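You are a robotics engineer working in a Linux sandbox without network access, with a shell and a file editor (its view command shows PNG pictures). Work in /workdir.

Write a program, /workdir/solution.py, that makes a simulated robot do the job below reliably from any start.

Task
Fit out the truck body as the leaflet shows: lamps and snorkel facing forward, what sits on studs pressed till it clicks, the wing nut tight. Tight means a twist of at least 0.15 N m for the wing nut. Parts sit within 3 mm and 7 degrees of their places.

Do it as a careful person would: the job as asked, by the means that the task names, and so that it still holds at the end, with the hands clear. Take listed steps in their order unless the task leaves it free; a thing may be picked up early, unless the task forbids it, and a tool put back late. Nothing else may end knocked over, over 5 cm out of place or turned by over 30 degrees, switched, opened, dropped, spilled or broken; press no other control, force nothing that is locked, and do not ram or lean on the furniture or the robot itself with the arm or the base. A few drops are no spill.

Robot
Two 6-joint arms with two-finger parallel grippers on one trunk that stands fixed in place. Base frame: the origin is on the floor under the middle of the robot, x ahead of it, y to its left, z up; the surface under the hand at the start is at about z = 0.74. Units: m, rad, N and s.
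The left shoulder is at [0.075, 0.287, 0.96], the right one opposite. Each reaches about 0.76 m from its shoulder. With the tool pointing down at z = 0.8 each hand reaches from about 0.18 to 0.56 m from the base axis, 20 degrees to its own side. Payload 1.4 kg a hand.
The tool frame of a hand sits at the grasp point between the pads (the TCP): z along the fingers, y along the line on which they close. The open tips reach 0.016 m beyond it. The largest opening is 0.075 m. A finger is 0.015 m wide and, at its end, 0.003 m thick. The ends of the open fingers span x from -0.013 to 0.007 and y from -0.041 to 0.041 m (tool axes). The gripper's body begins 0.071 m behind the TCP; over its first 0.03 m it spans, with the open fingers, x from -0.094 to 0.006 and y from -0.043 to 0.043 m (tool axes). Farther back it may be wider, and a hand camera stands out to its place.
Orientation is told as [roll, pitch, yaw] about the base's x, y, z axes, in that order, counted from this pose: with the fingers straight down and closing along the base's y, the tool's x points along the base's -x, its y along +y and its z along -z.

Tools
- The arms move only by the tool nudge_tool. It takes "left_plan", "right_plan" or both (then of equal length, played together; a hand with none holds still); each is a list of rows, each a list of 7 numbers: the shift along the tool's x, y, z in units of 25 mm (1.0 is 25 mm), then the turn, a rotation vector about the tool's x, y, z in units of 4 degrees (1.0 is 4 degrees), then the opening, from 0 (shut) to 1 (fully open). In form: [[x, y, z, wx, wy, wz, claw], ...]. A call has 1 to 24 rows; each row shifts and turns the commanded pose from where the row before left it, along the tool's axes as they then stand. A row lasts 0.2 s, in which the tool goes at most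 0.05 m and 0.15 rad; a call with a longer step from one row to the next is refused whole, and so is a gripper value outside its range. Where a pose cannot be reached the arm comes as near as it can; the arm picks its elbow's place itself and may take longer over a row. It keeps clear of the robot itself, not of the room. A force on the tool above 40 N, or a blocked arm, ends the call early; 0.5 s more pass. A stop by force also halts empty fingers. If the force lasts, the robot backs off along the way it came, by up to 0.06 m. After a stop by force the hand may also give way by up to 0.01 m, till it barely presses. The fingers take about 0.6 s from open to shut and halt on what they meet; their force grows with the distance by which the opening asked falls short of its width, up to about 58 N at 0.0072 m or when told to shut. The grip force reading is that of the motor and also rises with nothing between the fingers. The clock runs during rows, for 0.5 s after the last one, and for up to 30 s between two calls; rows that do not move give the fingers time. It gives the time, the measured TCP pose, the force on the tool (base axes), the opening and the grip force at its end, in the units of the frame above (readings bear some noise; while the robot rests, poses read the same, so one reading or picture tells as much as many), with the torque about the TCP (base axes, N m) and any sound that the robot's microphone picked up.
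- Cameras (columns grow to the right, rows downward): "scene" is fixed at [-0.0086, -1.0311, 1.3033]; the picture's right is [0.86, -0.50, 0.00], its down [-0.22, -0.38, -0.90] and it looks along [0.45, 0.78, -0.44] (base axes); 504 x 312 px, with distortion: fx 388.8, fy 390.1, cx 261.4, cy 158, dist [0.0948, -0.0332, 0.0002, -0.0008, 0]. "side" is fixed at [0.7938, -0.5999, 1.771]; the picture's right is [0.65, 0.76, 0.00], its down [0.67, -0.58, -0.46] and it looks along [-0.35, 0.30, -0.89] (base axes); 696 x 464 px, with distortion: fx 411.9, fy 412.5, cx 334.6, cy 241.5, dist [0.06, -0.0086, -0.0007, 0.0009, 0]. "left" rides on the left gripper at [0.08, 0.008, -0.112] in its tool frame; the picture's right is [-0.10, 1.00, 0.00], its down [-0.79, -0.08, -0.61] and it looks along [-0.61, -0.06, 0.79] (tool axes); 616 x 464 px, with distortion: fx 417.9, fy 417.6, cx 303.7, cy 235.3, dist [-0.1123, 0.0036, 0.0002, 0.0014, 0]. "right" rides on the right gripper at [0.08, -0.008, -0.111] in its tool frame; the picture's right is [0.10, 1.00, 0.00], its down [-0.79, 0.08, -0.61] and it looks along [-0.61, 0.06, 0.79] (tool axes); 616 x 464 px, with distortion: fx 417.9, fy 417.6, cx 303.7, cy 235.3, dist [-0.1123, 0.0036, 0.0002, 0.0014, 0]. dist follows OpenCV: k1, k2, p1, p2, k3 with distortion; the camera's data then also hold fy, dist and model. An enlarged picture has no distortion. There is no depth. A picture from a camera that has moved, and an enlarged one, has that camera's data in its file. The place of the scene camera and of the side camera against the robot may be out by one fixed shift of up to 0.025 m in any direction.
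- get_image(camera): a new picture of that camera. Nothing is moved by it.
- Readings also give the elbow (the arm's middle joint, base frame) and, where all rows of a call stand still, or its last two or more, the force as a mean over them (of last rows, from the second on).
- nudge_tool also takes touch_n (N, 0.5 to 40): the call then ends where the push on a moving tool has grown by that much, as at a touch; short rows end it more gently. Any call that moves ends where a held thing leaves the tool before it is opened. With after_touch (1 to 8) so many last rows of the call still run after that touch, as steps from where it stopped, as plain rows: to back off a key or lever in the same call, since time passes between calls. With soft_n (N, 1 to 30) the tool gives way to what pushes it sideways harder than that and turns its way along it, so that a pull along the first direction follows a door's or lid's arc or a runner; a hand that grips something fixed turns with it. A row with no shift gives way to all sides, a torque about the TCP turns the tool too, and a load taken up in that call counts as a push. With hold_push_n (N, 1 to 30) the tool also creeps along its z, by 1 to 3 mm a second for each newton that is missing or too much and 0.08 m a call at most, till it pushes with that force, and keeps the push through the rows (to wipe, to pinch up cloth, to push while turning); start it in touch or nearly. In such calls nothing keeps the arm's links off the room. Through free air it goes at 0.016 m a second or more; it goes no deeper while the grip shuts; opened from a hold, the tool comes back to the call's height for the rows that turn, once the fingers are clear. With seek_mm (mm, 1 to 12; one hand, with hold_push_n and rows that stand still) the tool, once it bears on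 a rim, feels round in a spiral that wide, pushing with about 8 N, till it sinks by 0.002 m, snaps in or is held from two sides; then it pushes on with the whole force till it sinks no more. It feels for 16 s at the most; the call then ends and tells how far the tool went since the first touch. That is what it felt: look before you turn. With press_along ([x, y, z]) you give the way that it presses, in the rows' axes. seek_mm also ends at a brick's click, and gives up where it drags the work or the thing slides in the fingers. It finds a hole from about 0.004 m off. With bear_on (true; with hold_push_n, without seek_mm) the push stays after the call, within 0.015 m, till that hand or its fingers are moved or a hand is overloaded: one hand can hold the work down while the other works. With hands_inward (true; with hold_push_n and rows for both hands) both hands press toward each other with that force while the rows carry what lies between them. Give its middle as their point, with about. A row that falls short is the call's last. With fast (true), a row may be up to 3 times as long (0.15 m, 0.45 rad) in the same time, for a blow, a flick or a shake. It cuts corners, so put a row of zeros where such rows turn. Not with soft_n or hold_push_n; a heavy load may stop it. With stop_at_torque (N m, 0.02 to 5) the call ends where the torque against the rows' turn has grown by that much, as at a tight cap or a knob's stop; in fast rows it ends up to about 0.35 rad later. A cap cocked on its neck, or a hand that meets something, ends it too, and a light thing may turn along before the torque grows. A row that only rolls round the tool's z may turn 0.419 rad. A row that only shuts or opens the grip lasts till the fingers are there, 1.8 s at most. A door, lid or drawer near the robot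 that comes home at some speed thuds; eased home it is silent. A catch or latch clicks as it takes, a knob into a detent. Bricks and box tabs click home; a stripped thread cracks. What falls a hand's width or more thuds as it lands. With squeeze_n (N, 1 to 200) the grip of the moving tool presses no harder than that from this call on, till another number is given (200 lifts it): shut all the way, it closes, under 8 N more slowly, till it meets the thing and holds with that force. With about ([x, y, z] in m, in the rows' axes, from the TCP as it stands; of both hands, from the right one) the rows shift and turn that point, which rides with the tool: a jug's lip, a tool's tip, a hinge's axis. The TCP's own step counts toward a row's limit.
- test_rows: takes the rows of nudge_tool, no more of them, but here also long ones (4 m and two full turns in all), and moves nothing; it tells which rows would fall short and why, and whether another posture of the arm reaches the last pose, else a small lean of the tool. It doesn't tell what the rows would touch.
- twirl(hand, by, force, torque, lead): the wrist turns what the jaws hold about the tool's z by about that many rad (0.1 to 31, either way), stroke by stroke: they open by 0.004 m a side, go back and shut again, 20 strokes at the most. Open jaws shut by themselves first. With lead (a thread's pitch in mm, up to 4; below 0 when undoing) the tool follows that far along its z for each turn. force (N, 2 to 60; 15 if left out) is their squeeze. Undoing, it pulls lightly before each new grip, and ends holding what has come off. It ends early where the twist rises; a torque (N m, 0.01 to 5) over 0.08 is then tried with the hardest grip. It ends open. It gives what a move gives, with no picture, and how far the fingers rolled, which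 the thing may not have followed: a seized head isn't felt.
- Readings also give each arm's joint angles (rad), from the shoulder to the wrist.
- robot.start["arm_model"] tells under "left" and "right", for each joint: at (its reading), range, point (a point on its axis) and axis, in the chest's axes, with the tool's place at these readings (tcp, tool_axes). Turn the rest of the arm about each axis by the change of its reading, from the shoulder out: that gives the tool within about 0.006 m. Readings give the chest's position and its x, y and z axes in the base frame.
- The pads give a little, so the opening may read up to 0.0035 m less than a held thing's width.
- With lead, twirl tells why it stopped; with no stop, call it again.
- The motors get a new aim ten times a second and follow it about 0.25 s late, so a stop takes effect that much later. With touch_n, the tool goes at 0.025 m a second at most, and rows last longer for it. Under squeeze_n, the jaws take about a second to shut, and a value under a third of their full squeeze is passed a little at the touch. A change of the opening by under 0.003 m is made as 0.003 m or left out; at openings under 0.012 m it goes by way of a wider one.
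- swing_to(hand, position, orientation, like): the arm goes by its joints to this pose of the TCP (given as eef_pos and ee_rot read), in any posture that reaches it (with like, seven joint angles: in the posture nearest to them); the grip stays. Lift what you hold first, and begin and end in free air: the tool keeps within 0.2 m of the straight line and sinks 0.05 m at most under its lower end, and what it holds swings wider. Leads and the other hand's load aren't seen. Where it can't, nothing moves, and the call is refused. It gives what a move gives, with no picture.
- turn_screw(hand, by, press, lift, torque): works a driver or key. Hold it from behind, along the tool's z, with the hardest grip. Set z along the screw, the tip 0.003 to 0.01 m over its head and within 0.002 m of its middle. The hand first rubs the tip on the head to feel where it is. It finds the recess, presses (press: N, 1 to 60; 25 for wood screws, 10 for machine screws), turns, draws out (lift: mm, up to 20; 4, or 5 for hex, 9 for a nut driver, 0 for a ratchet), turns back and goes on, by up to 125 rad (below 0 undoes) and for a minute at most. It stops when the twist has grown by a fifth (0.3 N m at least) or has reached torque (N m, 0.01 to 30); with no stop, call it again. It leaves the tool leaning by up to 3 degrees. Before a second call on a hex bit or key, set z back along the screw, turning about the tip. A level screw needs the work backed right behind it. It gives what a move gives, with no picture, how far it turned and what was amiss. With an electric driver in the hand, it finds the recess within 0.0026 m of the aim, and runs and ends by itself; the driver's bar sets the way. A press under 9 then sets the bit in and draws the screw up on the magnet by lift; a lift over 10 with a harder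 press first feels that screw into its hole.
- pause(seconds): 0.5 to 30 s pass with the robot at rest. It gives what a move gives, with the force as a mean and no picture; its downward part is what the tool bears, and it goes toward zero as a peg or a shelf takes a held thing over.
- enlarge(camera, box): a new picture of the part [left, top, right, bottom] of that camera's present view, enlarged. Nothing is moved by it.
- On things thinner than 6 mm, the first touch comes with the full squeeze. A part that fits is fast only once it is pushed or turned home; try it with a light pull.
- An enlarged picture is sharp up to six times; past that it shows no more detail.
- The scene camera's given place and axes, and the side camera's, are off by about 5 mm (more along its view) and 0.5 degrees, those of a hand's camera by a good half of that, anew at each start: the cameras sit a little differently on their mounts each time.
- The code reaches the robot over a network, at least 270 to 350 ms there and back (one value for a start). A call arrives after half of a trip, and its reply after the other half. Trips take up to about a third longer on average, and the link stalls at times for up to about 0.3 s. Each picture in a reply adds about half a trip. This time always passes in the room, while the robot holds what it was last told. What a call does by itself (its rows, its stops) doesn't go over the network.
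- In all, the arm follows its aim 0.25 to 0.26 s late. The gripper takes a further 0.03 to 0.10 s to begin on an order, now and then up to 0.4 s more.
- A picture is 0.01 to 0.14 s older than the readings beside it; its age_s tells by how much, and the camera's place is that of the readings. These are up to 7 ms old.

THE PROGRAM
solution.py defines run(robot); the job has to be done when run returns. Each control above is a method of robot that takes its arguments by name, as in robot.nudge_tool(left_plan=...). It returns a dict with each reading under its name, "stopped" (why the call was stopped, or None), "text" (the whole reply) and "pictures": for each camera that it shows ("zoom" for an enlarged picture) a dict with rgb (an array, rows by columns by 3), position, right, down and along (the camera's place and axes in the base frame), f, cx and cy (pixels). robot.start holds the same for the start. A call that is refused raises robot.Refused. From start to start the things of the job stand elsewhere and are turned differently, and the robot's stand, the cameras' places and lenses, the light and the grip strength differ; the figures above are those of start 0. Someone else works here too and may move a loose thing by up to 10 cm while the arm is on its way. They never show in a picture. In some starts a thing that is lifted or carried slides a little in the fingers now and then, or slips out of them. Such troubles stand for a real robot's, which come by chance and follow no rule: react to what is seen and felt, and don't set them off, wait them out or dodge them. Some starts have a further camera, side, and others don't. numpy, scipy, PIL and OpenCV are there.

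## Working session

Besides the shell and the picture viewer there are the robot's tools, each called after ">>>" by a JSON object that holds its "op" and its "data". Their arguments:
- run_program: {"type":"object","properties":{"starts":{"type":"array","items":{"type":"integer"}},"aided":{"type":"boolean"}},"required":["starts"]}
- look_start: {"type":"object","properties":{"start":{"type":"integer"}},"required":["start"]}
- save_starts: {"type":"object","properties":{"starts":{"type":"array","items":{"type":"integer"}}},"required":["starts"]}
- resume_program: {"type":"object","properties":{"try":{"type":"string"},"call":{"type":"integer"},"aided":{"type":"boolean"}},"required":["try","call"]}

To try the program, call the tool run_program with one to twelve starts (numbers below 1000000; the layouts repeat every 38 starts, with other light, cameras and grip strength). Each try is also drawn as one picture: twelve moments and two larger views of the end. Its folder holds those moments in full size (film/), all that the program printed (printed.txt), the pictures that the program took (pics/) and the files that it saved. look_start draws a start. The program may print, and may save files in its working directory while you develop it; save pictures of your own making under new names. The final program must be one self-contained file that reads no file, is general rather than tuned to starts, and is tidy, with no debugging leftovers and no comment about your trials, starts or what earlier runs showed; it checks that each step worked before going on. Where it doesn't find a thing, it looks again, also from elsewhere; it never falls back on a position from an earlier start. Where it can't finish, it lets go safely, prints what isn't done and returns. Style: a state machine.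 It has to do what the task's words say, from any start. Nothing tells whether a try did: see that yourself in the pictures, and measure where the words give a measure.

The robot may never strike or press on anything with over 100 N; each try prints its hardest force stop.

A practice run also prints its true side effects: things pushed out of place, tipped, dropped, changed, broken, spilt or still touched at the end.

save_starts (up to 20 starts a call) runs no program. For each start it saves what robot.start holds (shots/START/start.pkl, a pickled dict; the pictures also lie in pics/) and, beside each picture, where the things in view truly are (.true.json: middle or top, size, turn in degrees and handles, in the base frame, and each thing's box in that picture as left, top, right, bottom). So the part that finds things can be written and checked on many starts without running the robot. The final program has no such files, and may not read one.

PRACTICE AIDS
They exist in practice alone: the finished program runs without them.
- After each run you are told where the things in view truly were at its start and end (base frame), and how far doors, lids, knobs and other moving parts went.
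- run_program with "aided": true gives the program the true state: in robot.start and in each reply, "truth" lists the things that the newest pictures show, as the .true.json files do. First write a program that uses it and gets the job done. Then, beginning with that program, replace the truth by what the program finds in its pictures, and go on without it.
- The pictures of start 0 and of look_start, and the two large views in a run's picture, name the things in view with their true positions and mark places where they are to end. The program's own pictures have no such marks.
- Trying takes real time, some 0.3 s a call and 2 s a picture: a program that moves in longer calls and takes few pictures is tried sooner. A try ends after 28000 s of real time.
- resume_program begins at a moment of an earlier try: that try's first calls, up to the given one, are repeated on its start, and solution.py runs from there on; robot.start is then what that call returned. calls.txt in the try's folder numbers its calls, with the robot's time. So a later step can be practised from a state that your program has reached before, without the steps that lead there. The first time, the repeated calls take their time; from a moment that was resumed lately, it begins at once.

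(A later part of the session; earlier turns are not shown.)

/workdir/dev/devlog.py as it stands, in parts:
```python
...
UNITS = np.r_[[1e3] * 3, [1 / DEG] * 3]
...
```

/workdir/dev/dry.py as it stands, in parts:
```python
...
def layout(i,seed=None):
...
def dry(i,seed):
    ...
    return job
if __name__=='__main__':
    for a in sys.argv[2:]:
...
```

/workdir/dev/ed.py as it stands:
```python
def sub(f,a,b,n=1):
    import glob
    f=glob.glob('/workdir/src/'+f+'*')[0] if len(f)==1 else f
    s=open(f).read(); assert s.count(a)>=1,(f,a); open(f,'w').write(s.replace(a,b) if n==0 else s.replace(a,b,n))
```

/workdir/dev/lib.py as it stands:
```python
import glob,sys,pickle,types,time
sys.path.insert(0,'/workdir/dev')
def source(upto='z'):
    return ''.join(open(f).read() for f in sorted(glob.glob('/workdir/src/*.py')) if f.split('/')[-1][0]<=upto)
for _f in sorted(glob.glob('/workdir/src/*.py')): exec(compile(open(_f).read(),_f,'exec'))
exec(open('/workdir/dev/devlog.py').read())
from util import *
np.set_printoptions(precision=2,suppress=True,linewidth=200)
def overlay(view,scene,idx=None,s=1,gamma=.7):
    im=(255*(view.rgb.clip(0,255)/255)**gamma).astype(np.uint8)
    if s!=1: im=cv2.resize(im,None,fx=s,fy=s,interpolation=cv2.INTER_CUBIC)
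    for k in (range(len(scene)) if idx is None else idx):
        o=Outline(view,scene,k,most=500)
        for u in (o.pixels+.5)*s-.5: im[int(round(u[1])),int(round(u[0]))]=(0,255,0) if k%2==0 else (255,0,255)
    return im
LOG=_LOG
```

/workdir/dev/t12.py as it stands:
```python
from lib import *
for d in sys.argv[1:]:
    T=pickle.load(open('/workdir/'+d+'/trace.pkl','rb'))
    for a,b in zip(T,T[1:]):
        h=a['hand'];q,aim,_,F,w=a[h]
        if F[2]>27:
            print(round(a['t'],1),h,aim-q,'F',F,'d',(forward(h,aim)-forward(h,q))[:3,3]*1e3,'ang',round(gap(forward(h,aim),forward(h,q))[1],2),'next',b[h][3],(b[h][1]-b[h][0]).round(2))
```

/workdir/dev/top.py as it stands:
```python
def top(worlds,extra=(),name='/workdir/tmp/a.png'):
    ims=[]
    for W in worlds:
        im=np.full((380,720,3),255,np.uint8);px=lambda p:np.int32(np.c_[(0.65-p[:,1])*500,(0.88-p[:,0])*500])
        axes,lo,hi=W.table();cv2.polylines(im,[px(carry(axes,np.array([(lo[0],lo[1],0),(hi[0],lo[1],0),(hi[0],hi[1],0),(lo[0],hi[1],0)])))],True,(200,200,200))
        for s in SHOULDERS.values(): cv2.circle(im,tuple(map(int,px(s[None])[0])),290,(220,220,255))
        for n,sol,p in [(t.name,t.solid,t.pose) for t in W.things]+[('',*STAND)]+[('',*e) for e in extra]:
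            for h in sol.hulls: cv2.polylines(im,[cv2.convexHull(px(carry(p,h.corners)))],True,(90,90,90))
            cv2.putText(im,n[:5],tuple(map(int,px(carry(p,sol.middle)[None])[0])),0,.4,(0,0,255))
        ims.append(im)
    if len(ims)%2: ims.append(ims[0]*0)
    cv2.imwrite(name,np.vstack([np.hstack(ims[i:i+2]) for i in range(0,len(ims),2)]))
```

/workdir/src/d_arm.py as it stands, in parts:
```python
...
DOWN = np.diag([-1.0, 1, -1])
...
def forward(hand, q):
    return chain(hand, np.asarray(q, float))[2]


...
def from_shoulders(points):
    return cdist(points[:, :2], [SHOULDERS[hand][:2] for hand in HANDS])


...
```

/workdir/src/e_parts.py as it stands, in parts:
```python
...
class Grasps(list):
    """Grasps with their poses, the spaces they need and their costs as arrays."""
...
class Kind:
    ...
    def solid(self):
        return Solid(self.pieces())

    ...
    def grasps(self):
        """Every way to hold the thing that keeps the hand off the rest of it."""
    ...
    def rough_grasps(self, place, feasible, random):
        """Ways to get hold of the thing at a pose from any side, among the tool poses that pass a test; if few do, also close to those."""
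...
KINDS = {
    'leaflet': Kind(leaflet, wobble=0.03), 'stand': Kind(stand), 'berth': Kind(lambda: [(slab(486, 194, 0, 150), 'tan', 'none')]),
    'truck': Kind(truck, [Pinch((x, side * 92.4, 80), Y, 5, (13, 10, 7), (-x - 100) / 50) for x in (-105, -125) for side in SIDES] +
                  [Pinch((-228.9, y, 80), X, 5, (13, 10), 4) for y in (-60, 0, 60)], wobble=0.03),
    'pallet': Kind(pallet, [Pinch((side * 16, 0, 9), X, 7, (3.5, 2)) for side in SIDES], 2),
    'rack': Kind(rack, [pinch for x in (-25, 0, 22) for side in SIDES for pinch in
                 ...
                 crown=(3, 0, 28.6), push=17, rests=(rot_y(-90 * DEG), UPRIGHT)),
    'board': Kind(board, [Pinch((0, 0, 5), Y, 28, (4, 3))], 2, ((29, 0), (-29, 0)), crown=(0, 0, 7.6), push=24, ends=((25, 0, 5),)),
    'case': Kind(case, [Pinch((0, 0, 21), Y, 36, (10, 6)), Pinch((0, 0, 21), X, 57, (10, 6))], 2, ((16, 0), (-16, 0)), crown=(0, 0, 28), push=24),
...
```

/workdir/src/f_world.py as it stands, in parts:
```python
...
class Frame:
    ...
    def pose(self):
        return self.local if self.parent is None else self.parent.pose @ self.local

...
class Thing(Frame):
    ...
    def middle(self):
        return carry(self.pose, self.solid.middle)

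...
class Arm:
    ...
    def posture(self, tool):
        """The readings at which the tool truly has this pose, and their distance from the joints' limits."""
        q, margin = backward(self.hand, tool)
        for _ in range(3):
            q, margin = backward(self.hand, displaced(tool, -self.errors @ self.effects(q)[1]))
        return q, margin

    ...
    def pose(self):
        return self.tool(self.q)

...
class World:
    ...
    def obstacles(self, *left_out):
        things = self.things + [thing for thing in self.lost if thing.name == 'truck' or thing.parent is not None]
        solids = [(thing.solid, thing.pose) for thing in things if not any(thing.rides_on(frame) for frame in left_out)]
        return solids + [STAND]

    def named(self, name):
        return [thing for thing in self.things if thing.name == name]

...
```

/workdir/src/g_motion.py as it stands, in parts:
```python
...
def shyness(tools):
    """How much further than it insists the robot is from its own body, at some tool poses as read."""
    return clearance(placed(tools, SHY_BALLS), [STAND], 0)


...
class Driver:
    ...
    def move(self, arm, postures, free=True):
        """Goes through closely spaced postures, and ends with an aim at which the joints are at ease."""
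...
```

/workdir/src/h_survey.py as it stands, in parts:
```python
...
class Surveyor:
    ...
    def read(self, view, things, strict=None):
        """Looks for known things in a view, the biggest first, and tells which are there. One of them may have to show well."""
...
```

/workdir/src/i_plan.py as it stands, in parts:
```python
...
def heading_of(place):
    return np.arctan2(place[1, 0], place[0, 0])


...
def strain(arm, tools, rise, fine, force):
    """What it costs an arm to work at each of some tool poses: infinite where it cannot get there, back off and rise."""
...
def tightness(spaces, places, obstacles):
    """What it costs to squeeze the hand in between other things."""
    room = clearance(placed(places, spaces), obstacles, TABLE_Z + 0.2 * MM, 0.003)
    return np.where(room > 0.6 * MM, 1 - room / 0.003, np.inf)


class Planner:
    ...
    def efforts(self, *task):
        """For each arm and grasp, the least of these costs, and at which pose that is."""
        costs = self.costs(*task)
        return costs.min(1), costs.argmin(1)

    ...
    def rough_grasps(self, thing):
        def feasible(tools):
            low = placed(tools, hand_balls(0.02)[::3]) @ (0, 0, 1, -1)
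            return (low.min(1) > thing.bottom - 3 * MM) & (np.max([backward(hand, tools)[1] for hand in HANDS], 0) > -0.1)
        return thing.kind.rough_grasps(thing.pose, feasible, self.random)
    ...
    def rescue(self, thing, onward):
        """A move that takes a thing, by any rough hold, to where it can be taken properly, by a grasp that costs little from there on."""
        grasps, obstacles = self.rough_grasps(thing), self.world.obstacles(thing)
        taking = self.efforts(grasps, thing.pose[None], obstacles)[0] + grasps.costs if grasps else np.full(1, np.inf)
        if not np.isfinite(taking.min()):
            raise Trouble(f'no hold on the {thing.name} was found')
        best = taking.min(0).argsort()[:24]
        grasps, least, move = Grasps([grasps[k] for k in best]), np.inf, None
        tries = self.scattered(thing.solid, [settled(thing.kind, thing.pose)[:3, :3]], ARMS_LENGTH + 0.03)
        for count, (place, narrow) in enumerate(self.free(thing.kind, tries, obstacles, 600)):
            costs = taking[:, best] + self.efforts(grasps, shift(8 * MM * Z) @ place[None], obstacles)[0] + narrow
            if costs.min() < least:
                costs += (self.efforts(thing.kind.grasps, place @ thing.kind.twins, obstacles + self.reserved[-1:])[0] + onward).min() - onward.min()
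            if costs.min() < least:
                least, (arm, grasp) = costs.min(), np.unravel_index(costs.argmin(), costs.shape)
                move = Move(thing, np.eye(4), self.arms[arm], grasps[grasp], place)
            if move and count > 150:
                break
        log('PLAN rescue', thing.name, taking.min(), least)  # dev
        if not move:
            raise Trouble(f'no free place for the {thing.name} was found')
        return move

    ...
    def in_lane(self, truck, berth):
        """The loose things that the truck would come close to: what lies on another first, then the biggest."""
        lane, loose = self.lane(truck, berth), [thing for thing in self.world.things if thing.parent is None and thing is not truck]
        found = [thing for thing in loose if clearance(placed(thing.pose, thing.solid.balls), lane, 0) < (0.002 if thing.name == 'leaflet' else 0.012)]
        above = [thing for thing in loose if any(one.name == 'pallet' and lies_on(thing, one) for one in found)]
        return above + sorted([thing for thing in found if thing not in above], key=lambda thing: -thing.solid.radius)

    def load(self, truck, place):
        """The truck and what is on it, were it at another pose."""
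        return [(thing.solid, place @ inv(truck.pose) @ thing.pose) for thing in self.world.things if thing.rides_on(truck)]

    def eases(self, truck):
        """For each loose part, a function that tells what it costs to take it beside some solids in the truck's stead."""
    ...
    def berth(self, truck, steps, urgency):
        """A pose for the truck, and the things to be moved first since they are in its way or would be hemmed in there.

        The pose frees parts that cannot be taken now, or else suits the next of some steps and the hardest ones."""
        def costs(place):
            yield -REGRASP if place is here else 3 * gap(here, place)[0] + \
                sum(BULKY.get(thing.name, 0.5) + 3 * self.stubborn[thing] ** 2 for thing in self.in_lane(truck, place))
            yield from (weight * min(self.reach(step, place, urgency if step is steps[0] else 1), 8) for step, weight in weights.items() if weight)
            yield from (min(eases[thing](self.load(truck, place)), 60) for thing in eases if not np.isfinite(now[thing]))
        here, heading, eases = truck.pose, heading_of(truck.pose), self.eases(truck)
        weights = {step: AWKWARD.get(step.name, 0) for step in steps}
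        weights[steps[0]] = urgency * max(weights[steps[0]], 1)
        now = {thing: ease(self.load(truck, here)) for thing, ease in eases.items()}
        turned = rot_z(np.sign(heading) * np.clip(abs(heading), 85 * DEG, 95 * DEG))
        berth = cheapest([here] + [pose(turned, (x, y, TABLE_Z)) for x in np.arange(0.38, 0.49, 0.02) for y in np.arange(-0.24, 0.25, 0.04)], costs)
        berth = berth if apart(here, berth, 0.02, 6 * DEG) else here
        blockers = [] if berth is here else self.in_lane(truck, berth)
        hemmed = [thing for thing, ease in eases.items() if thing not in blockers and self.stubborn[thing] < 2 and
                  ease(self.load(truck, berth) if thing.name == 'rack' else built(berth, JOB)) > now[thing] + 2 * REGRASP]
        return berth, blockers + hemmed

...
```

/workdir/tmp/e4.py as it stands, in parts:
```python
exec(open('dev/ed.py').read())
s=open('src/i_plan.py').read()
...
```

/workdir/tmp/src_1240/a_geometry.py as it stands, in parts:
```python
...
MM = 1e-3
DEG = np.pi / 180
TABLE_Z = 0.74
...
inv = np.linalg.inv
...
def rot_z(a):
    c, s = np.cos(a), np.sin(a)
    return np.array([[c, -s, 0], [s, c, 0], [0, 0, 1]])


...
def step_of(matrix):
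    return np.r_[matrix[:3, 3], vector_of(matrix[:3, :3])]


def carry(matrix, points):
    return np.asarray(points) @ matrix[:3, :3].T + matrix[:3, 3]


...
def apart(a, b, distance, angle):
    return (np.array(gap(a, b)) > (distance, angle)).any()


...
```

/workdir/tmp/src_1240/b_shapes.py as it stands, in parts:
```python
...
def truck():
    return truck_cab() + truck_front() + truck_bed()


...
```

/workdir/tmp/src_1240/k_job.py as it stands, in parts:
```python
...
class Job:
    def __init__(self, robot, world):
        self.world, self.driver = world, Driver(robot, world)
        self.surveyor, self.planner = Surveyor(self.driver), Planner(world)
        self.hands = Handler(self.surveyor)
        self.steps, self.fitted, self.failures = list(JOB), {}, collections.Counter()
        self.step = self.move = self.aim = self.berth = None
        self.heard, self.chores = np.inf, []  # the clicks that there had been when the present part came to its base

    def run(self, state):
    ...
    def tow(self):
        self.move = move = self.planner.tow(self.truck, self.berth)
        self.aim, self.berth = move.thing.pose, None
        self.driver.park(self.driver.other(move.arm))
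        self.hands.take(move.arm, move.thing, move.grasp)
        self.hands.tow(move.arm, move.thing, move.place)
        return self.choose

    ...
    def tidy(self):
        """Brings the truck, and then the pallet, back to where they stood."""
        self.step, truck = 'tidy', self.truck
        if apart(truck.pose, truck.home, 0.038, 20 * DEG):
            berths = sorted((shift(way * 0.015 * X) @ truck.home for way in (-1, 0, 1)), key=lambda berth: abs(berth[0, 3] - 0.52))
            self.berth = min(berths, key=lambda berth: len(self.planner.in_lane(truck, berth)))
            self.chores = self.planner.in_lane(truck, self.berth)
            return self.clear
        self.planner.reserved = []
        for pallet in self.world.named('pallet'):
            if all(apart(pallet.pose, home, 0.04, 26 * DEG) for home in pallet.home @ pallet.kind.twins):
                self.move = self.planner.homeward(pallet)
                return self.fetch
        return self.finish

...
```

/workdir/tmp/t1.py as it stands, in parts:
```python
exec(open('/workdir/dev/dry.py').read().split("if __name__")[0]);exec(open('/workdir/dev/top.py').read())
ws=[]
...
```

```bash
cd /workdir; grep -E "PLAN|BERTH|TROUBLE|PUT" tmp/dry2_7.txt | cut -c1-170 | tail -40; ls tmp/dry2_*; cat > tmp/t14.py <<'E'
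exec(open('/workdir/dev/lib.py').read())
LAY=pickle.load(open('/workdir/L.pkl','rb'))
for i in range(38):
    s=''
    for n,p in LAY[i]:
        if n in('board','pallet','truck'):
            m=carry(p,KINDS[n].solid.middle);s+=f' {n}({m[0]:.2f},{m[1]:.2f}) d{from_shoulders(m[None]).min():.3f}'+(f' yaw{heading_of(p)/DEG:.0f}' if n!='board' else '')
    print(i,s)
E
python tmp/t14.py
```

```text
  62.7 PLAN tow [3.42 0.42]
 121.1 BERTH [0.40 -0.08] [0.40 -0.08] []
 121.1 PLAN rack direct 0.18 best 0.18 further 0.00 take 0.06 final 0.08 1
 193.0 PLAN lamp direct 3.05 best 3.05 further 0.00 take 0.03 final 0.19 211
 259.4 PLAN lamp direct inf best 5.03 further 4.59 take 0.03 final 0.13 211
 296.0 PUT lamp [0.49 -0.45 0.75] lean 7.50
 320.3 PLAN lamp direct 3.09 best 3.09 further 0.00 take 0.08 final 0.13 211
 381.9 PLAN lamp direct inf best 5.78 further 4.51 take 0.94 final 0.10 211
 421.9 PUT lamp [0.32 -0.53 0.75] lean 7.50
 455.0 PLAN lamp direct 3.01 best 3.01 further 0.00 take 0.04 final 0.10 211
 519.0 PLAN lamp direct inf best inf further 0.00 take inf final 0.07 121
 519.0 PLAN rescue lamp 1.55 7.99
 564.3 PUT lamp [0.36 0.43 0.75] lean 16.00
 597.6 PLAN lamp direct inf best 4.92 further 3.38 take 0.03 final 0.07 211
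 633.4 PUT lamp [0.39 0.40 0.74] lean 52.50
 662.1 PLAN lamp direct 1.88 best 1.88 further 0.00 take 0.04 final 0.07 1
 726.7 PLAN board direct inf best inf further 0.00 take 1.42 final 1.42 542
 726.7 TROUBLE choose no hold on the board was found
 726.7 BERTH [0.40 -0.08] [0.40 -0.20] ['winch']
 726.7 PLAN winch direct inf best 5.87 further 5.13 take 0.03 final 0.06 211
 761.1 PUT winch [0.44 -0.52 0.75] lean 3.00
 789.8 PLAN tow [3.80 3.70 3.60 3.50 0.50]
 855.6 BERTH [0.40 -0.20] [0.40 -0.20] []
 855.6 PLAN board direct inf best inf further 0.00 take 1.92 final 0.56 601
 855.6 TROUBLE choose no hold on the board was found
 855.6 BERTH [0.40 -0.20] [0.40 -0.20] []
 855.6 PLAN board direct inf best inf further 0.00 take 1.92 final 0.56 601
 855.6 TROUBLE choose no hold on the board was found
 855.6 BERTH [0.40 -0.20] [0.40 -0.20] []
 855.6 PLAN board direct inf best inf further 0.00 take 1.92 final 0.56 601
 855.6 PLAN rescue board 0.76 2.07
 903.7 PUT board [0.37 0.13 0.74] lean 8.00
 933.8 PLAN board direct 1.90 best 1.90 further 0.00 take 0.51 final 0.56 1
1004.9 PLAN board direct inf best inf further 0.00 take inf final 0.45 121
1004.9 TROUBLE choose no hold on the board was found
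1004.9 BERTH [0.40 -0.20] [0.40 -0.20] []
1004.9 PLAN board direct inf best inf further 0.00 take inf final 0.45 121
1004.9 TROUBLE choose no hold on the board was found
1004.9 BERTH [0.40 -0.20] [0.40 -0.20] []
1004.9 PLAN board direct inf best inf further 0.00 take inf final 0.45 121
tmp/dry2_0.txt
tmp/dry2_1.txt
tmp/dry2_3.txt
tmp/dry2_7.txt
0  truck(0.56,-0.13) d0.529 yaw-104 board(0.27,0.02) d0.347 board(0.32,0.02) d0.381 pallet(0.30,0.02) d0.363 yaw-92
1  truck(0.47,-0.15) d0.438 yaw-90 board(0.27,-0.08) d0.307 board(0.31,-0.05) d0.356 pallet(0.29,-0.06) d0.332 yaw-58
2  truck(0.41,-0.04) d0.434 yaw-89 board(0.21,0.04) d0.300 board(0.26,0.06) d0.314 pallet(0.23,0.05) d0.306 yaw-72
3  truck(0.52,-0.15) d0.485 yaw-90 board(0.31,-0.09) d0.324 board(0.36,-0.10) d0.357 pallet(0.33,-0.10) d0.340 yaw-102
4  truck(0.57,-0.15) d0.533 yaw-90 board(0.36,0.02) d0.411 board(0.41,0.03) d0.440 pallet(0.39,0.03) d0.425 yaw-75
5  truck(0.51,-0.02) d0.529 yaw93 board(0.30,0.11) d0.303 board(0.35,0.11) d0.346 pallet(0.32,0.11) d0.324 yaw-94
6  truck(0.58,0.07) d0.566 yaw83 board(0.36,0.27) d0.306 board(0.41,0.26) d0.356 pallet(0.39,0.27) d0.331 yaw-94
7  truck(0.56,-0.01) d0.581 yaw-94 board(0.36,0.13) d0.343 board(0.41,0.15) d0.380 pallet(0.38,0.14) d0.361 yaw-73
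8  truck(0.52,0.01) d0.542 yaw-87 board(0.26,0.12) d0.270 board(0.31,0.13) d0.304 pallet(0.28,0.12) d0.286 yaw-81
9  truck(0.49,-0.04) d0.502 yaw-84 board(0.26,0.07) d0.304 board(0.31,0.07) d0.336 pallet(0.28,0.07) d0.320 yaw-86
10  truck(0.57,-0.10) d0.549 yaw-90 board(0.38,0.00) d0.436 board(0.43,0.00) d0.475 pallet(0.41,0.00) d0.455 yaw-92
11  truck(0.54,-0.14) d0.509 yaw-84 board(0.21,-0.03) d0.306 board(0.26,-0.03) d0.337 pallet(0.23,-0.03) d0.321 yaw-84
12  truck(0.50,-0.17) d0.459 yaw-88 board(0.30,-0.01) d0.378 board(0.34,0.01) d0.402 pallet(0.32,0.00) d0.394 yaw-68
13  truck(0.44,-0.14) d0.410 yaw-90 board(0.23,-0.04) d0.310 board(0.28,-0.04) d0.342 pallet(0.25,-0.04) d0.325 yaw-86
14  truck(0.47,-0.25) d0.410 yaw-87 board(0.27,-0.08) d0.306 board(0.32,-0.07) d0.347 pallet(0.30,-0.08) d0.326 yaw-83
15  truck(0.53,-0.03) d0.544 yaw98 board(0.32,0.02) d0.377 board(0.36,0.02) d0.413 pallet(0.34,0.02) d0.395 yaw-89
16  truck(0.56,-0.10) d0.542 yaw-103 board(0.26,-0.02) d0.347 board(0.31,-0.03) d0.367 pallet(0.29,-0.02) d0.356 yaw-106
17  truck(0.47,-0.20) d0.424 yaw-90 board(0.26,-0.10) d0.281 board(0.31,-0.11) d0.317 pallet(0.29,-0.11) d0.299 yaw-95
18  truck(0.57,-0.15) d0.533 yaw-90 board(0.35,-0.01) d0.412 board(0.40,-0.01) d0.445 pallet(0.37,-0.01) d0.428 yaw-96
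19  truck(0.41,-0.04) d0.437 yaw-91 board(0.21,0.12) d0.232 board(0.26,0.13) d0.262 pallet(0.23,0.13) d0.246 yaw-81
20  truck(0.64,-0.12) d0.607 yaw72 board(0.37,-0.03) d0.413 board(0.42,-0.03) d0.452 pallet(0.40,-0.03) d0.433 yaw-90
21  truck(0.62,-0.02) d0.628 yaw85 board(0.41,0.02) d0.448 board(0.45,-0.00) d0.495 pallet(0.43,0.01) d0.472 yaw-111
22  truck(0.53,-0.14) d0.498 yaw-91 board(0.32,0.01) d0.393 board(0.37,-0.01) d0.426 pallet(0.34,-0.00) d0.413 yaw-103
23  truck(0.52,-0.10) d0.503 yaw-90 board(0.33,0.02) d0.387 board(0.38,0.02) d0.423 pallet(0.35,0.02) d0.405 yaw-90
24  truck(0.54,-0.21) d0.485 yaw-91 board(0.33,-0.09) d0.339 board(0.38,-0.08) d0.386 pallet(0.35,-0.08) d0.362 yaw-76
25  truck(0.62,-0.13) d0.586 yaw-88 board(0.38,-0.06) d0.398 board(0.42,-0.08) d0.418 pallet(0.40,-0.07) d0.407 yaw-123
26  truck(0.42,-0.17) d0.381 yaw-91 board(0.23,0.04) d0.304 board(0.28,0.04) d0.336 pallet(0.25,0.04) d0.319 yaw-92
27  truck(0.54,-0.20) d0.492 yaw86 board(0.34,-0.10) d0.345 board(0.39,-0.09) d0.392 pallet(0.36,-0.09) d0.369 yaw-74
28  truck(0.55,-0.14) d0.518 yaw-82 board(0.32,0.06) d0.353 board(0.37,0.04) d0.400 pallet(0.34,0.05) d0.376 yaw-117
29  truck(0.50,-0.23) d0.449 yaw-86 board(0.30,-0.02) d0.369 board(0.35,-0.03) d0.403 pallet(0.33,-0.02) d0.385 yaw-92
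30  truck(0.53,-0.20) d0.479 yaw-96 board(0.32,-0.05) d0.356 board(0.36,-0.05) d0.392 pallet(0.34,-0.05) d0.374 yaw-90
31  truck(0.52,-0.04) d0.532 yaw-93 board(0.31,0.05) d0.356 board(0.36,0.07) d0.378 pallet(0.33,0.06) d0.366 yaw-68
32  truck(0.47,-0.15) d0.437 yaw-88 board(0.27,-0.03) d0.345 board(0.32,-0.01) d0.387 pallet(0.29,-0.02) d0.366 yaw-70
33  truck(0.60,-0.11) d0.575 yaw94 board(0.39,0.09) d0.396 board(0.44,0.08) d0.442 pallet(0.42,0.08) d0.419 yaw-99
34  truck(0.67,0.04) d0.663 yaw87 board(0.38,0.02) d0.427 board(0.43,0.00) d0.474 pallet(0.40,0.01) d0.451 yaw-109
35  truck(0.47,-0.05) d0.481 yaw-90 board(0.28,0.10) d0.299 board(0.32,0.08) d0.344 pallet(0.30,0.09) d0.321 yaw-110
36  truck(0.42,-0.08) d0.424 yaw-91 board(0.23,0.02) d0.323 board(0.27,0.05) d0.326 pallet(0.25,0.04) d0.324 yaw-58
37  truck(0.53,-0.11) d0.502 yaw-91 board(0.31,0.03) d0.369 board(0.36,0.03) d0.404 pallet(0.34,0.03) d0.386 yaw-88
```

```bash
cd /workdir; export OMP_NUM_THREADS=1; cat > tmp/e1.py <<'E'
exec(open('dev/ed.py').read())
sub('i', "        grasps, obstacles = self.rough_grasps(thing), self.world.obstacles(thing)\n        taking = self.efforts(grasps, thing.pose[None], obstacles)[0] + grasps.costs if grasps else np.full(1, np.inf)\n",
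 "        grasps, obstacles = Grasps(self.rough_grasps(thing) + thing.kind.grasps), self.world.obstacles(thing)\n        taking = self.efforts(grasps, thing.pose[None], obstacles)[0] + grasps.costs\n")
sub('i', '"""A move that takes a thing, by any rough hold, to where it can be taken properly, by a grasp that costs little from there on."""',
 '"""A move that takes a thing, by any hold, to just over where it can be taken properly, by a grasp that costs little from there on."""')
sub('i', "            yield from (min(eases[thing](self.load(truck, place)), 60) for thing in eases if not np.isfinite(now[thing]))\n",
 "            yield from (weight * min(eases[thing](self.load(truck, place)), 60) for thing, weight in wedged.items() if weight)\n")
sub('i', "        turned = rot_z(np.sign(heading)", "        wedged = {thing: (urgency - 1) * (thing.name == steps[0].name) if np.isfinite(now[thing]) else 1 for thing in eases}\n        turned = rot_z(np.sign(heading)")
sub('k', "        self.heard, self.chores = np.inf, []  # the clicks that there had been when the present part came to its base\n",
 "        self.heard = np.inf  # the clicks that there had been when the present part came to its base\n        self.chores, self.trail = [], []  # things to be put aside, and where the truck has been\n")
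sub('k', "        self.aim, self.berth = move.thing.pose, None\n", "        self.aim, self.berth = move.thing.pose, None\n        self.trail += [move.thing.pose] * (self.step != 'tidy')\n")
sub('k', "            self.berth = min(berths, key=lambda berth: len(self.planner.in_lane(truck, berth)))\n",
 "            self.trail = [berth for berth in self.trail if apart(berth, truck.pose, 0.03, 10 * DEG) and apart(berth, truck.home, 0.03, 10 * DEG)]\n            self.berth = min(berths + self.trail, key=lambda berth: len(self.planner.in_lane(truck, berth)))\n")
E
python tmp/e1.py; cat tmp/dryA.out tmp/dryB.out
```

```text
0 BAD 17 68s t2238 puts 13  winch 99 [ 0.56 -0.13]->[ 0.44 -0.2 ] tow*3 lax11*2 rescue:winch [ 0.44 -0.2 ]->[ 0.38 -0.24] {clear: no hold on the pallet was found} [ 0.44 -0.2 ]->[ 0.44 -0.24] stroke180/6
1 OK  17 50s t2376 puts 17 P cooler 99 [ 0.47 -0.15]->[ 0.38 -0.2 ] tow*2 rescue:cooler stroke180/6
2 BAD 6 105s t1005 puts 7  lamp 99 [ 0.41 -0.04]->[ 0.4  -0.08] tow*2 rescue:lamp {choose: no hold on the board was found}*6 [ 0.4  -0.08]->[ 0.4 -0.2] rescue:board
3 OK  17 57s t2719 puts 21 P lamp 5.1 [ 0.52 -0.15]->[ 0.38 -0.24] tow*2 stroke165/0
19 OK  17 97s t2785 puts 21  winch 99 [ 0.41 -0.05]->[ 0.4  -0.24] rescue:lamp*2 tow*2 rescue:board rescue:case rescue:snorkel rescue:winch lax5 rescue:extinguisher stroke180/6
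20 BAD 17 70s t3208 puts 27 P pallet 99 [ 0.64 -0.12]->[ 0.4 -0.2] tow*2 {choose: no way to move the board was found} [ 0.4 -0.2]->[0.38 0.24] stroke180/0 {clear: no hold on the pallet was found}*5
21 OK  17 58s t2819 puts 22 P bull bar 4.5 [ 0.62 -0.02]->[0.38 0.12] tow*2 stroke180/0
```

```bash
cd /workdir; export OMP_NUM_THREADS=1; pkill -f dev/dry.py; sleep 1; (FAILS=6 python dev/dry.py 7 2 > tmp/dryA.out 2>&1 &) ; FAILS=6 python dev/dry.py 7 20 > tmp/dryB.out 2>&1; sleep 25; cat tmp/dryA.out tmp/dryB.out; tail -3 runs/055_start56/log.txt | cut -c1-200; cat dev/hooks.py 2>/dev/null | head -120; ls dev | head -80
```

```text
2 BAD 6 115s t1009 puts 7  lamp 99 [ 0.41 -0.04]->[ 0.4  -0.08] tow*2 rescue:lamp {choose: no hold on the board was found}*6 [ 0.4  -0.08]->[ 0.42 -0.2 ]
20 BAD 17 91s t3541 puts 30 P board 99 [ 0.64 -0.12]->[ 0.4 -0.2] tow*5 {choose: no way to move the board was found} [ 0.4 -0.2]->[0.38 0.08] [0.38 0.08]->[0.38 0.12]*2 rescue:board {clear: no free place for the board was found} lax11 stroke180/6
4228.3    see left pallet wide 0.83 465.63 3.32 [-0.11 1.11 1.38 -0.49 -0.08 0.01]
4228.3    -> v596_4228_left.jpg
4228.3 == keep 2026 17  wall 2850 cpu 374 span [-0.05 -0.77 0.54 0.50]
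ba.py
chk.py
data.py
devlog.py
dry.py
e10.py
e11.py
e12.py
e13.py
e14.py
e20.py
e21.py
e5.py
e6.py
e7.py
e8.py
e9.py
ed.py
errfit.py
exp1.py
exp2.py
exp3.py
exp4.py
fixedcal.py
g.sh
h_close.py
h_drag.py
h_group.py
h_nut.py
h_self.py
h_self2.py
h_strip.py
init0.py
k0.py
lay.py
lib.py
mk_fingers.py
mk_layouts.py
near.py
prof.py
reach.py
run_ba.py
sh.py
show.py
survey.py
survey2.py
survey3.py
survey4.py
t1.py
t10.py
t11.py
t12.py
t13.py
t14.py
t15.py
t16.py
t17.py
t18.py
t19.py
t2.py
t20.py
t21.py
t22.py
t23.py
t3.py
t4.py
t5.py
t6.py
t7.py
t8.py
t9.py
top.py
tri.py
tt.py
util.py
```

```bash
cd /workdir; export OMP_NUM_THREADS=1; grep -E "PLAN|BERTH|TROUBLE|PUT" tmp/dry2_7.txt | cut -c1-170 | tail -22; grep -E "PLAN|BERTH|TROUBLE|PUT" tmp/dry20_7.txt | cut -c1-170 | sed -n '30,60p'; for r in 44 48 56 53 42 60 55 58; do grep "== keep" runs/055_start$r/log.txt | tail -1; done; cat tmp/t12.py
```

```text
 726.7 TROUBLE choose no hold on the board was found
 726.7 BERTH [0.40 -0.08] [0.42 -0.20] ['winch']
 726.7 PLAN winch direct inf best 6.02 further 5.08 take 0.03 final 0.08 211
 761.1 PUT winch [0.46 -0.53 0.75] lean 3.00
 790.2 PLAN tow [3.80 3.70 3.60 3.50 0.50]
 855.8 BERTH [0.42 -0.20] [0.42 -0.20] []
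 855.8 PLAN board direct inf best 4.85 further 3.07 take 0.78 final 0.63 211
 904.5 PUT board [0.36 0.12 0.74] lean 7.50
 932.2 PLAN board direct 1.57 best 1.57 further 0.00 take 0.51 final 0.63 1
1008.5 PLAN board direct inf best inf further 0.00 take inf final 0.46 121
1008.5 TROUBLE choose no hold on the board was found
1008.5 BERTH [0.42 -0.20] [0.42 -0.20] []
1008.5 PLAN board direct inf best inf further 0.00 take inf final 0.46 121
1008.5 TROUBLE choose no hold on the board was found
1008.5 BERTH [0.42 -0.20] [0.42 -0.20] []
1008.5 PLAN board direct inf best inf further 0.00 take inf final 0.46 121
1008.5 TROUBLE choose no hold on the board was found
1008.5 BERTH [0.42 -0.20] [0.42 -0.20] []
1008.5 PLAN board direct inf best inf further 0.00 take inf final 0.46 121
1008.5 TROUBLE choose no hold on the board was found
1008.5 BERTH [0.42 -0.20] [0.42 -0.20] []
1008.5 PLAN board direct inf best inf further 0.00 take inf final 0.46 121
1069.3 PUT lamp [0.57 -0.13 0.74] lean 52.50
1102.2 PLAN lamp direct 1.18 best 1.18 further 0.00 take 0.13 final 0.19 1
1167.4 PLAN lamp direct inf best 7.35 further 6.05 take 0.13 final 0.25 211
1205.2 PUT lamp [0.61 -0.29 0.75] lean 30.00
1234.1 PLAN lamp direct inf best 3.54 further 1.87 take 0.32 final 0.25 211
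1271.5 PUT lamp [0.41 -0.51 0.74] lean 52.50
1300.6 PLAN lamp direct 0.37 best 0.37 further 0.00 take 0.07 final 0.25 1
1366.2 PLAN board direct 1.35 best 1.35 further 0.00 take 0.52 final 0.50 1
1428.8 PLAN board direct inf best inf further 0.00 take 0.52 final 0.55 541
1428.8 TROUBLE choose no way to move the board was found
1428.8 BERTH [0.40 -0.20] [0.38 0.08] ['board', 'case', 'cooler', 'fuel can', 'extinguisher', 'nut']
1428.8 PLAN board direct inf best 3.86 further 2.57 take 0.52 final 0.15 211
1464.6 PUT board [0.43 0.40 0.74] lean 0.00
1491.3 PLAN case direct inf best 3.14 further 2.59 take 0.08 final 0.30 211
1526.9 PUT case [0.56 0.16 0.74] lean 7.50
1558.8 PLAN cooler direct inf best 3.66 further 3.08 take 0.05 final 1.01 211
1595.0 PUT cooler [0.53 0.41 0.74] lean 0.00
1621.5 PLAN fuel can direct inf best 5.50 further 4.69 take 0.05 final 0.11 211
1658.9 PUT fuel can [0.66 0.40 0.74] lean 37.50
1686.4 PLAN extinguisher direct inf best 2.10 further 1.67 take 0.04 final 0.11 61
1722.8 PUT extinguisher [0.42 -0.52 0.74] lean 22.50
1756.5 PLAN nut direct inf best 3.34 further 2.53 take 0.07 final 0.05 211
1792.1 PUT nut [0.61 0.27 0.74] lean 33.50
1820.8 PLAN tow [4.21 4.11 4.01 3.96 3.86 3.89 4.10 4.34 4.57 1.92]
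1897.0 BERTH [0.38 0.08] [0.38 0.12] ['board']
1897.0 PLAN board direct inf best inf further 0.00 take 0.52 final 0.09 601
1897.0 PLAN rescue board 0.26 inf
1897.0 TROUBLE clear no free place for the board was found
1897.0 BERTH [0.38 0.08] [0.38 0.12] ['board']
1897.0 PLAN board direct inf best 4.29 further 2.68 take 0.52 final 0.09 211
1933.0 PUT board [0.41 0.42 0.74] lean 0.00
3473.0 == keep 1546 9  wall 2649 cpu 783 span [-0.15 -0.55 0.47 0.75]
4220.0 == keep 1936 17  wall 2807 cpu 409 span [-0.15 -0.79 0.46 0.50]
4228.3 == keep 2026 17  wall 2850 cpu 374 span [-0.05 -0.77 0.54 0.50]
3982.2 == keep 1836 17  wall 2597 cpu 382 span [-0.20 -0.69 0.42 0.61]
2851.0 == keep 1395 15  wall 2003 cpu 362 span [-0.06 -0.87 0.49 0.41]
4263.8 == keep 2062 16  wall 2853 cpu 414 span [-0.20 -0.78 0.41 0.51]
4186.0 == keep 2038 15  wall 2726 cpu 429 span [-0.20 -0.83 0.40 0.45]
4767.4 == keep 2248 17  wall 3223 cpu 497 span [-0.11 -0.79 0.51 0.51]
exec(open('/workdir/dev/lib.py').read());exec(open('/workdir/dev/top.py').read())
top([thaw(open(f,'rb').read())[0].world for f in sys.argv[1:]])
```

```bash
cd /workdir; export OMP_NUM_THREADS=1; grep -n "def board" -A14 src/b_shapes.py; grep -n "def pallet" -A8 src/b_shapes.py; grep -n "def stand" -A8 src/b_shapes.py; cat > tmp/t15.py <<'E'
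exec(open('/workdir/dev/dry.py').read().split("if __name__")[0])
W=layout(2,7);P=Planner(W)
bs=sorted(W.named('board'),key=lambda b:b.middle[0]);b=bs[0]
W.things.remove(bs[1]);tr=W.named('truck')[0];tr.local=pose(tr.local[:3,:3],(.42,-.2,TABLE_Z))
print(b.middle,heading_of(b.pose)/DEG,(b.bottom-TABLE_Z)/MM)
for a in W.arms.values():
    t=pose(DOWN,b.middle);q=a.posture(t)[0];print(a.hand,step_of(inv(t)@forward(a.hand,q))*UNITS)
g=P.rough_grasps(b);print(len(g))
tools=b.pose@g.tools
for a in W.arms.values():
    s=strain(a,tools,.015,False,0);print(a.hand,np.isfinite(s).sum())
    ti=tightness(g.sweeps,b.pose[None].repeat(len(g),0),W.obstacles(b));print(np.isfinite(ti).sum(),np.isfinite(s+ti).sum())
    sl=np.degrees(np.arcsin(np.abs(tools[:,2,1])))
    print('slants',np.unique(sl.round()),np.unique(sl[np.isfinite(s)].round()),np.unique(sl[np.isfinite(ti)].round()))
    q=a.posture(tools)[0];sh=shyness(forward(a.hand,q));print('shy',np.sort(sh)[-5:]/MM, np.sort(sh[np.isfinite(ti)])[-5:]/MM)
E
python tmp/t15.py; python - <<'E'
import json,glob
for d in ('shots/4/pics','shots/42/pics'):
    for f in glob.glob('/workdir/'+d+'/*true.json')[:1]: print(f,open(f).read()[:600])
E
grep -m3 -i "truck" runs/055_start42/log.txt | cut -c1-250
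```

```text
110:def board():
111-    top = 7.6
112-    return [(slab(99.6, 27.8, 0, top), 'orange', 'all')] + \
113-           [(disc(2.8, (top - -0.0, top + 1 / 20), at=(side * 29.0, 0, 0), sides=12), 'hole', 'outline') for side in SIDES]
114-
115-
116-def pallet():
117-    width, deck = 83.7, 3.6
118-    return [(slab(71.5, width, 0, deck), 'wood', 'outline')] + [(slab(7.6, width, deck, 11.5) + (side * 16.0, 0, 0), 'wood', 'all') for side in SIDES]
119-
120-
121-def latches(spacing, reach, low, high):
122-    return [(slab(6, 1, low, high) + (way * spacing, side * (reach - 1 / 2), 0), 'steel', 'outline') for way in SIDES for side in SIDES]
123-
124-
116:def pallet():
117-    width, deck = 83.7, 3.6
118-    return [(slab(71.5, width, 0, deck), 'wood', 'outline')] + [(slab(7.6, width, deck, 11.5) + (side * 16.0, 0, 0), 'wood', 'all') for side in SIDES]
119-
120-
121-def latches(spacing, reach, low, high):
122-    return [(slab(6, 1, low, high) + (way * spacing, side * (reach - 1 / 2), 0), 'steel', 'outline') for way in SIDES for side in SIDES]
123-
124-
210:def stand():
211-    """The robot's own table, mast and shoulders."""
212-    return [(box((-90, 165), (-437, 437), (815, 865)), 'black', 'none'), (disc(45, (860, 1500), at=(-10, 0, 0), sides=8), 'black', 'none')] + \
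213-           [(disc(55, (860, 1010), at=(65, side * 300, 0), sides=8), 'black', 'none') for side in SIDES]
[0.21 0.04 0.76] -72.0 11.500000000000066
left [-0.5   5.82 -4.04 -2.37  2.8  -0.02]
right [ 18.88 -14.85  12.88   1.72   3.06  -3.92]
490
left 3
35 0
slants [ 0. 12. 24.] [12. 24.] [ 0. 12. 24.]
shy [23.52 25.45 25.6  32.7  32.98] [-2.44 -1.51  0.34  1.96  7.54]
right 12
35 0
slants [ 0. 12. 24.] [24.] [ 0. 12. 24.]
shy [ 7.55  9.79 10.94 13.46 21.86] [-14.07 -11.82 -10.57  -6.62  -5.4 ]
/workdir/shots/4/pics/000_side.true.json {"time_s": 0.0, "things": [{"name": "truck body", "centre": [0.572, -0.151, 0.818], "size": [0.486, 0.19, 0.156], "yaw": -90.0, "tilt": 0, "foot_top_z": [0.74, 0.896], "box": [241, 168, 396, 353]}, {"name": "fuel can", "centre": [0.573, 0.159, 0.763], "size": [0.016, 0.034, 0.046], "yaw": -16.0, "tilt": 0, "foot_top_z": [0.74, 0.786], "box": [368, 352, 379, 374]}, {"name": "water can", "centre": [0.345, 0.249, 0.763], "size": [0.016, 0.034, 0.046], "yaw": -143.0, "tilt": 0, "foot_top_z": [0.74, 0.786], "box": [475, 343, 497, 362]}, {"name": "model extinguisher", "centre": [0.409, -0.118, 0.763
   0.0   identify scene ('truck',) [0.56 -0.08 0.82] truck q 0.69 l 1.42 shown 1.00 room 40.00 [0.58 -0.15 0.83]
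   0.0    see scene truck wide 0.68 3635.68 1.20 [-0.02 -0.24 8.56 -0.23 -0.02 0.05]
   0.0    see side truck wide 0.70 3240.19 0.31 [-5.39 6.94 9.20 0.08 0.31 -0.07]
```

```bash
cd /workdir; export OMP_NUM_THREADS=1; cat > tmp/e2.py <<'E'
exec(open('dev/ed.py').read())
sub('e', "push=24, ends=((25, 0, 5),)),", "push=24, ends=((25, 0, 5), (43, 0, 4))),")
sub('i', "return (low.min(1) > thing.bottom - 3 * MM) &", "return (low.min(1) > max(thing.bottom - 7 * MM, TABLE_Z - 3 * MM)) &")
E
python tmp/e2.py; python tmp/t15.py; cat > tmp/t16.py <<'E'
exec(open('/workdir/dev/dry.py').read().split("if __name__")[0])
for lay in (2,11,19,13):
  for seed in range(8):
    W=layout(lay,seed);P=Planner(W)
    bs=sorted(W.named('board'),key=lambda b:b.middle[0]);b=bs[0]
    W.things.remove(bs[1]);tr=W.named('truck')[0];tr.local=pose(tr.local[:3,:3],(.42,-.2,TABLE_Z))
    W.things=[t for t in W.things if t is tr or t not in P.in_lane(tr,tr.pose) or t.name in('board','pallet')]
    ob=W.obstacles(b);g=P.rough_grasps(b)
    pr=P.efforts(b.kind.grasps,b.pose@b.kind.twins,ob)[0]
    ro=P.efforts(g,b.pose[None],ob)[0]+g.costs
    print(lay,seed,'proper',pr.min().round(2),np.isfinite(pr).sum(),'rough',ro.min().round(2),np.isfinite(ro).sum())
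E
python tmp/t16.py
```

```text
[0.21 0.04 0.76] -72.0 11.500000000000066
left [-0.5   5.82 -4.04 -2.37  2.8  -0.02]
right [ 18.88 -14.85  12.88   1.72   3.06  -3.92]
1557
left 38
152 11
slants [ 0. 12. 24.] [ 0. 12. 24.] [ 0. 12. 24.]
shy [35.71 35.92 38.43 39.22 39.29] [11.17 12.2  12.84 12.96 13.62]
right 52
152 2
slants [ 0. 12. 24.] [ 0. 12. 24.] [ 0. 12. 24.]
shy [13.92 14.89 21.86 21.87 24.31] [-1.98 -1.17 -0.51  0.38  1.4 ]
2 0 proper inf 0 rough 2.16 16
2 1 proper inf 0 rough 2.29 14
2 2 proper inf 0 rough 2.31 7
2 3 proper inf 0 rough 2.64 7
2 4 proper inf 0 rough 2.27 10
2 5 proper inf 0 rough 2.99 6
2 6 proper inf 0 rough 2.86 5
2 7 proper inf 0 rough 2.61 12
11 0 proper inf 0 rough inf 0
11 1 proper inf 0 rough 2.78 5
11 2 proper inf 0 rough 3.19 4
11 3 proper inf 0 rough 3.38 3
11 4 proper inf 0 rough 3.04 5
11 5 proper inf 0 rough 3.4 3
11 6 proper inf 0 rough 3.03 2
11 7 proper inf 0 rough 3.57 2
19 0 proper inf 0 rough 2.05 17
19 1 proper inf 0 rough 2.05 8
19 2 proper inf 0 rough 1.87 50
19 3 proper inf 0 rough 1.94 28
19 4 proper inf 0 rough 2.05 37
19 5 proper inf 0 rough 2.05 27
19 6 proper inf 0 rough 2.05 27
19 7 proper inf 0 rough 2.05 16
13 0 proper inf 0 rough 2.12 38
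13 1 proper inf 0 rough 1.93 48
13 2 proper inf 0 rough 2.39 21
13 3 proper inf 0 rough 2.0 41
13 4 proper inf 0 rough 2.69 15
13 5 proper inf 0 rough 1.33 96
13 6 proper inf 0 rough 2.3 25
13 7 proper inf 0 rough 2.04 34
```

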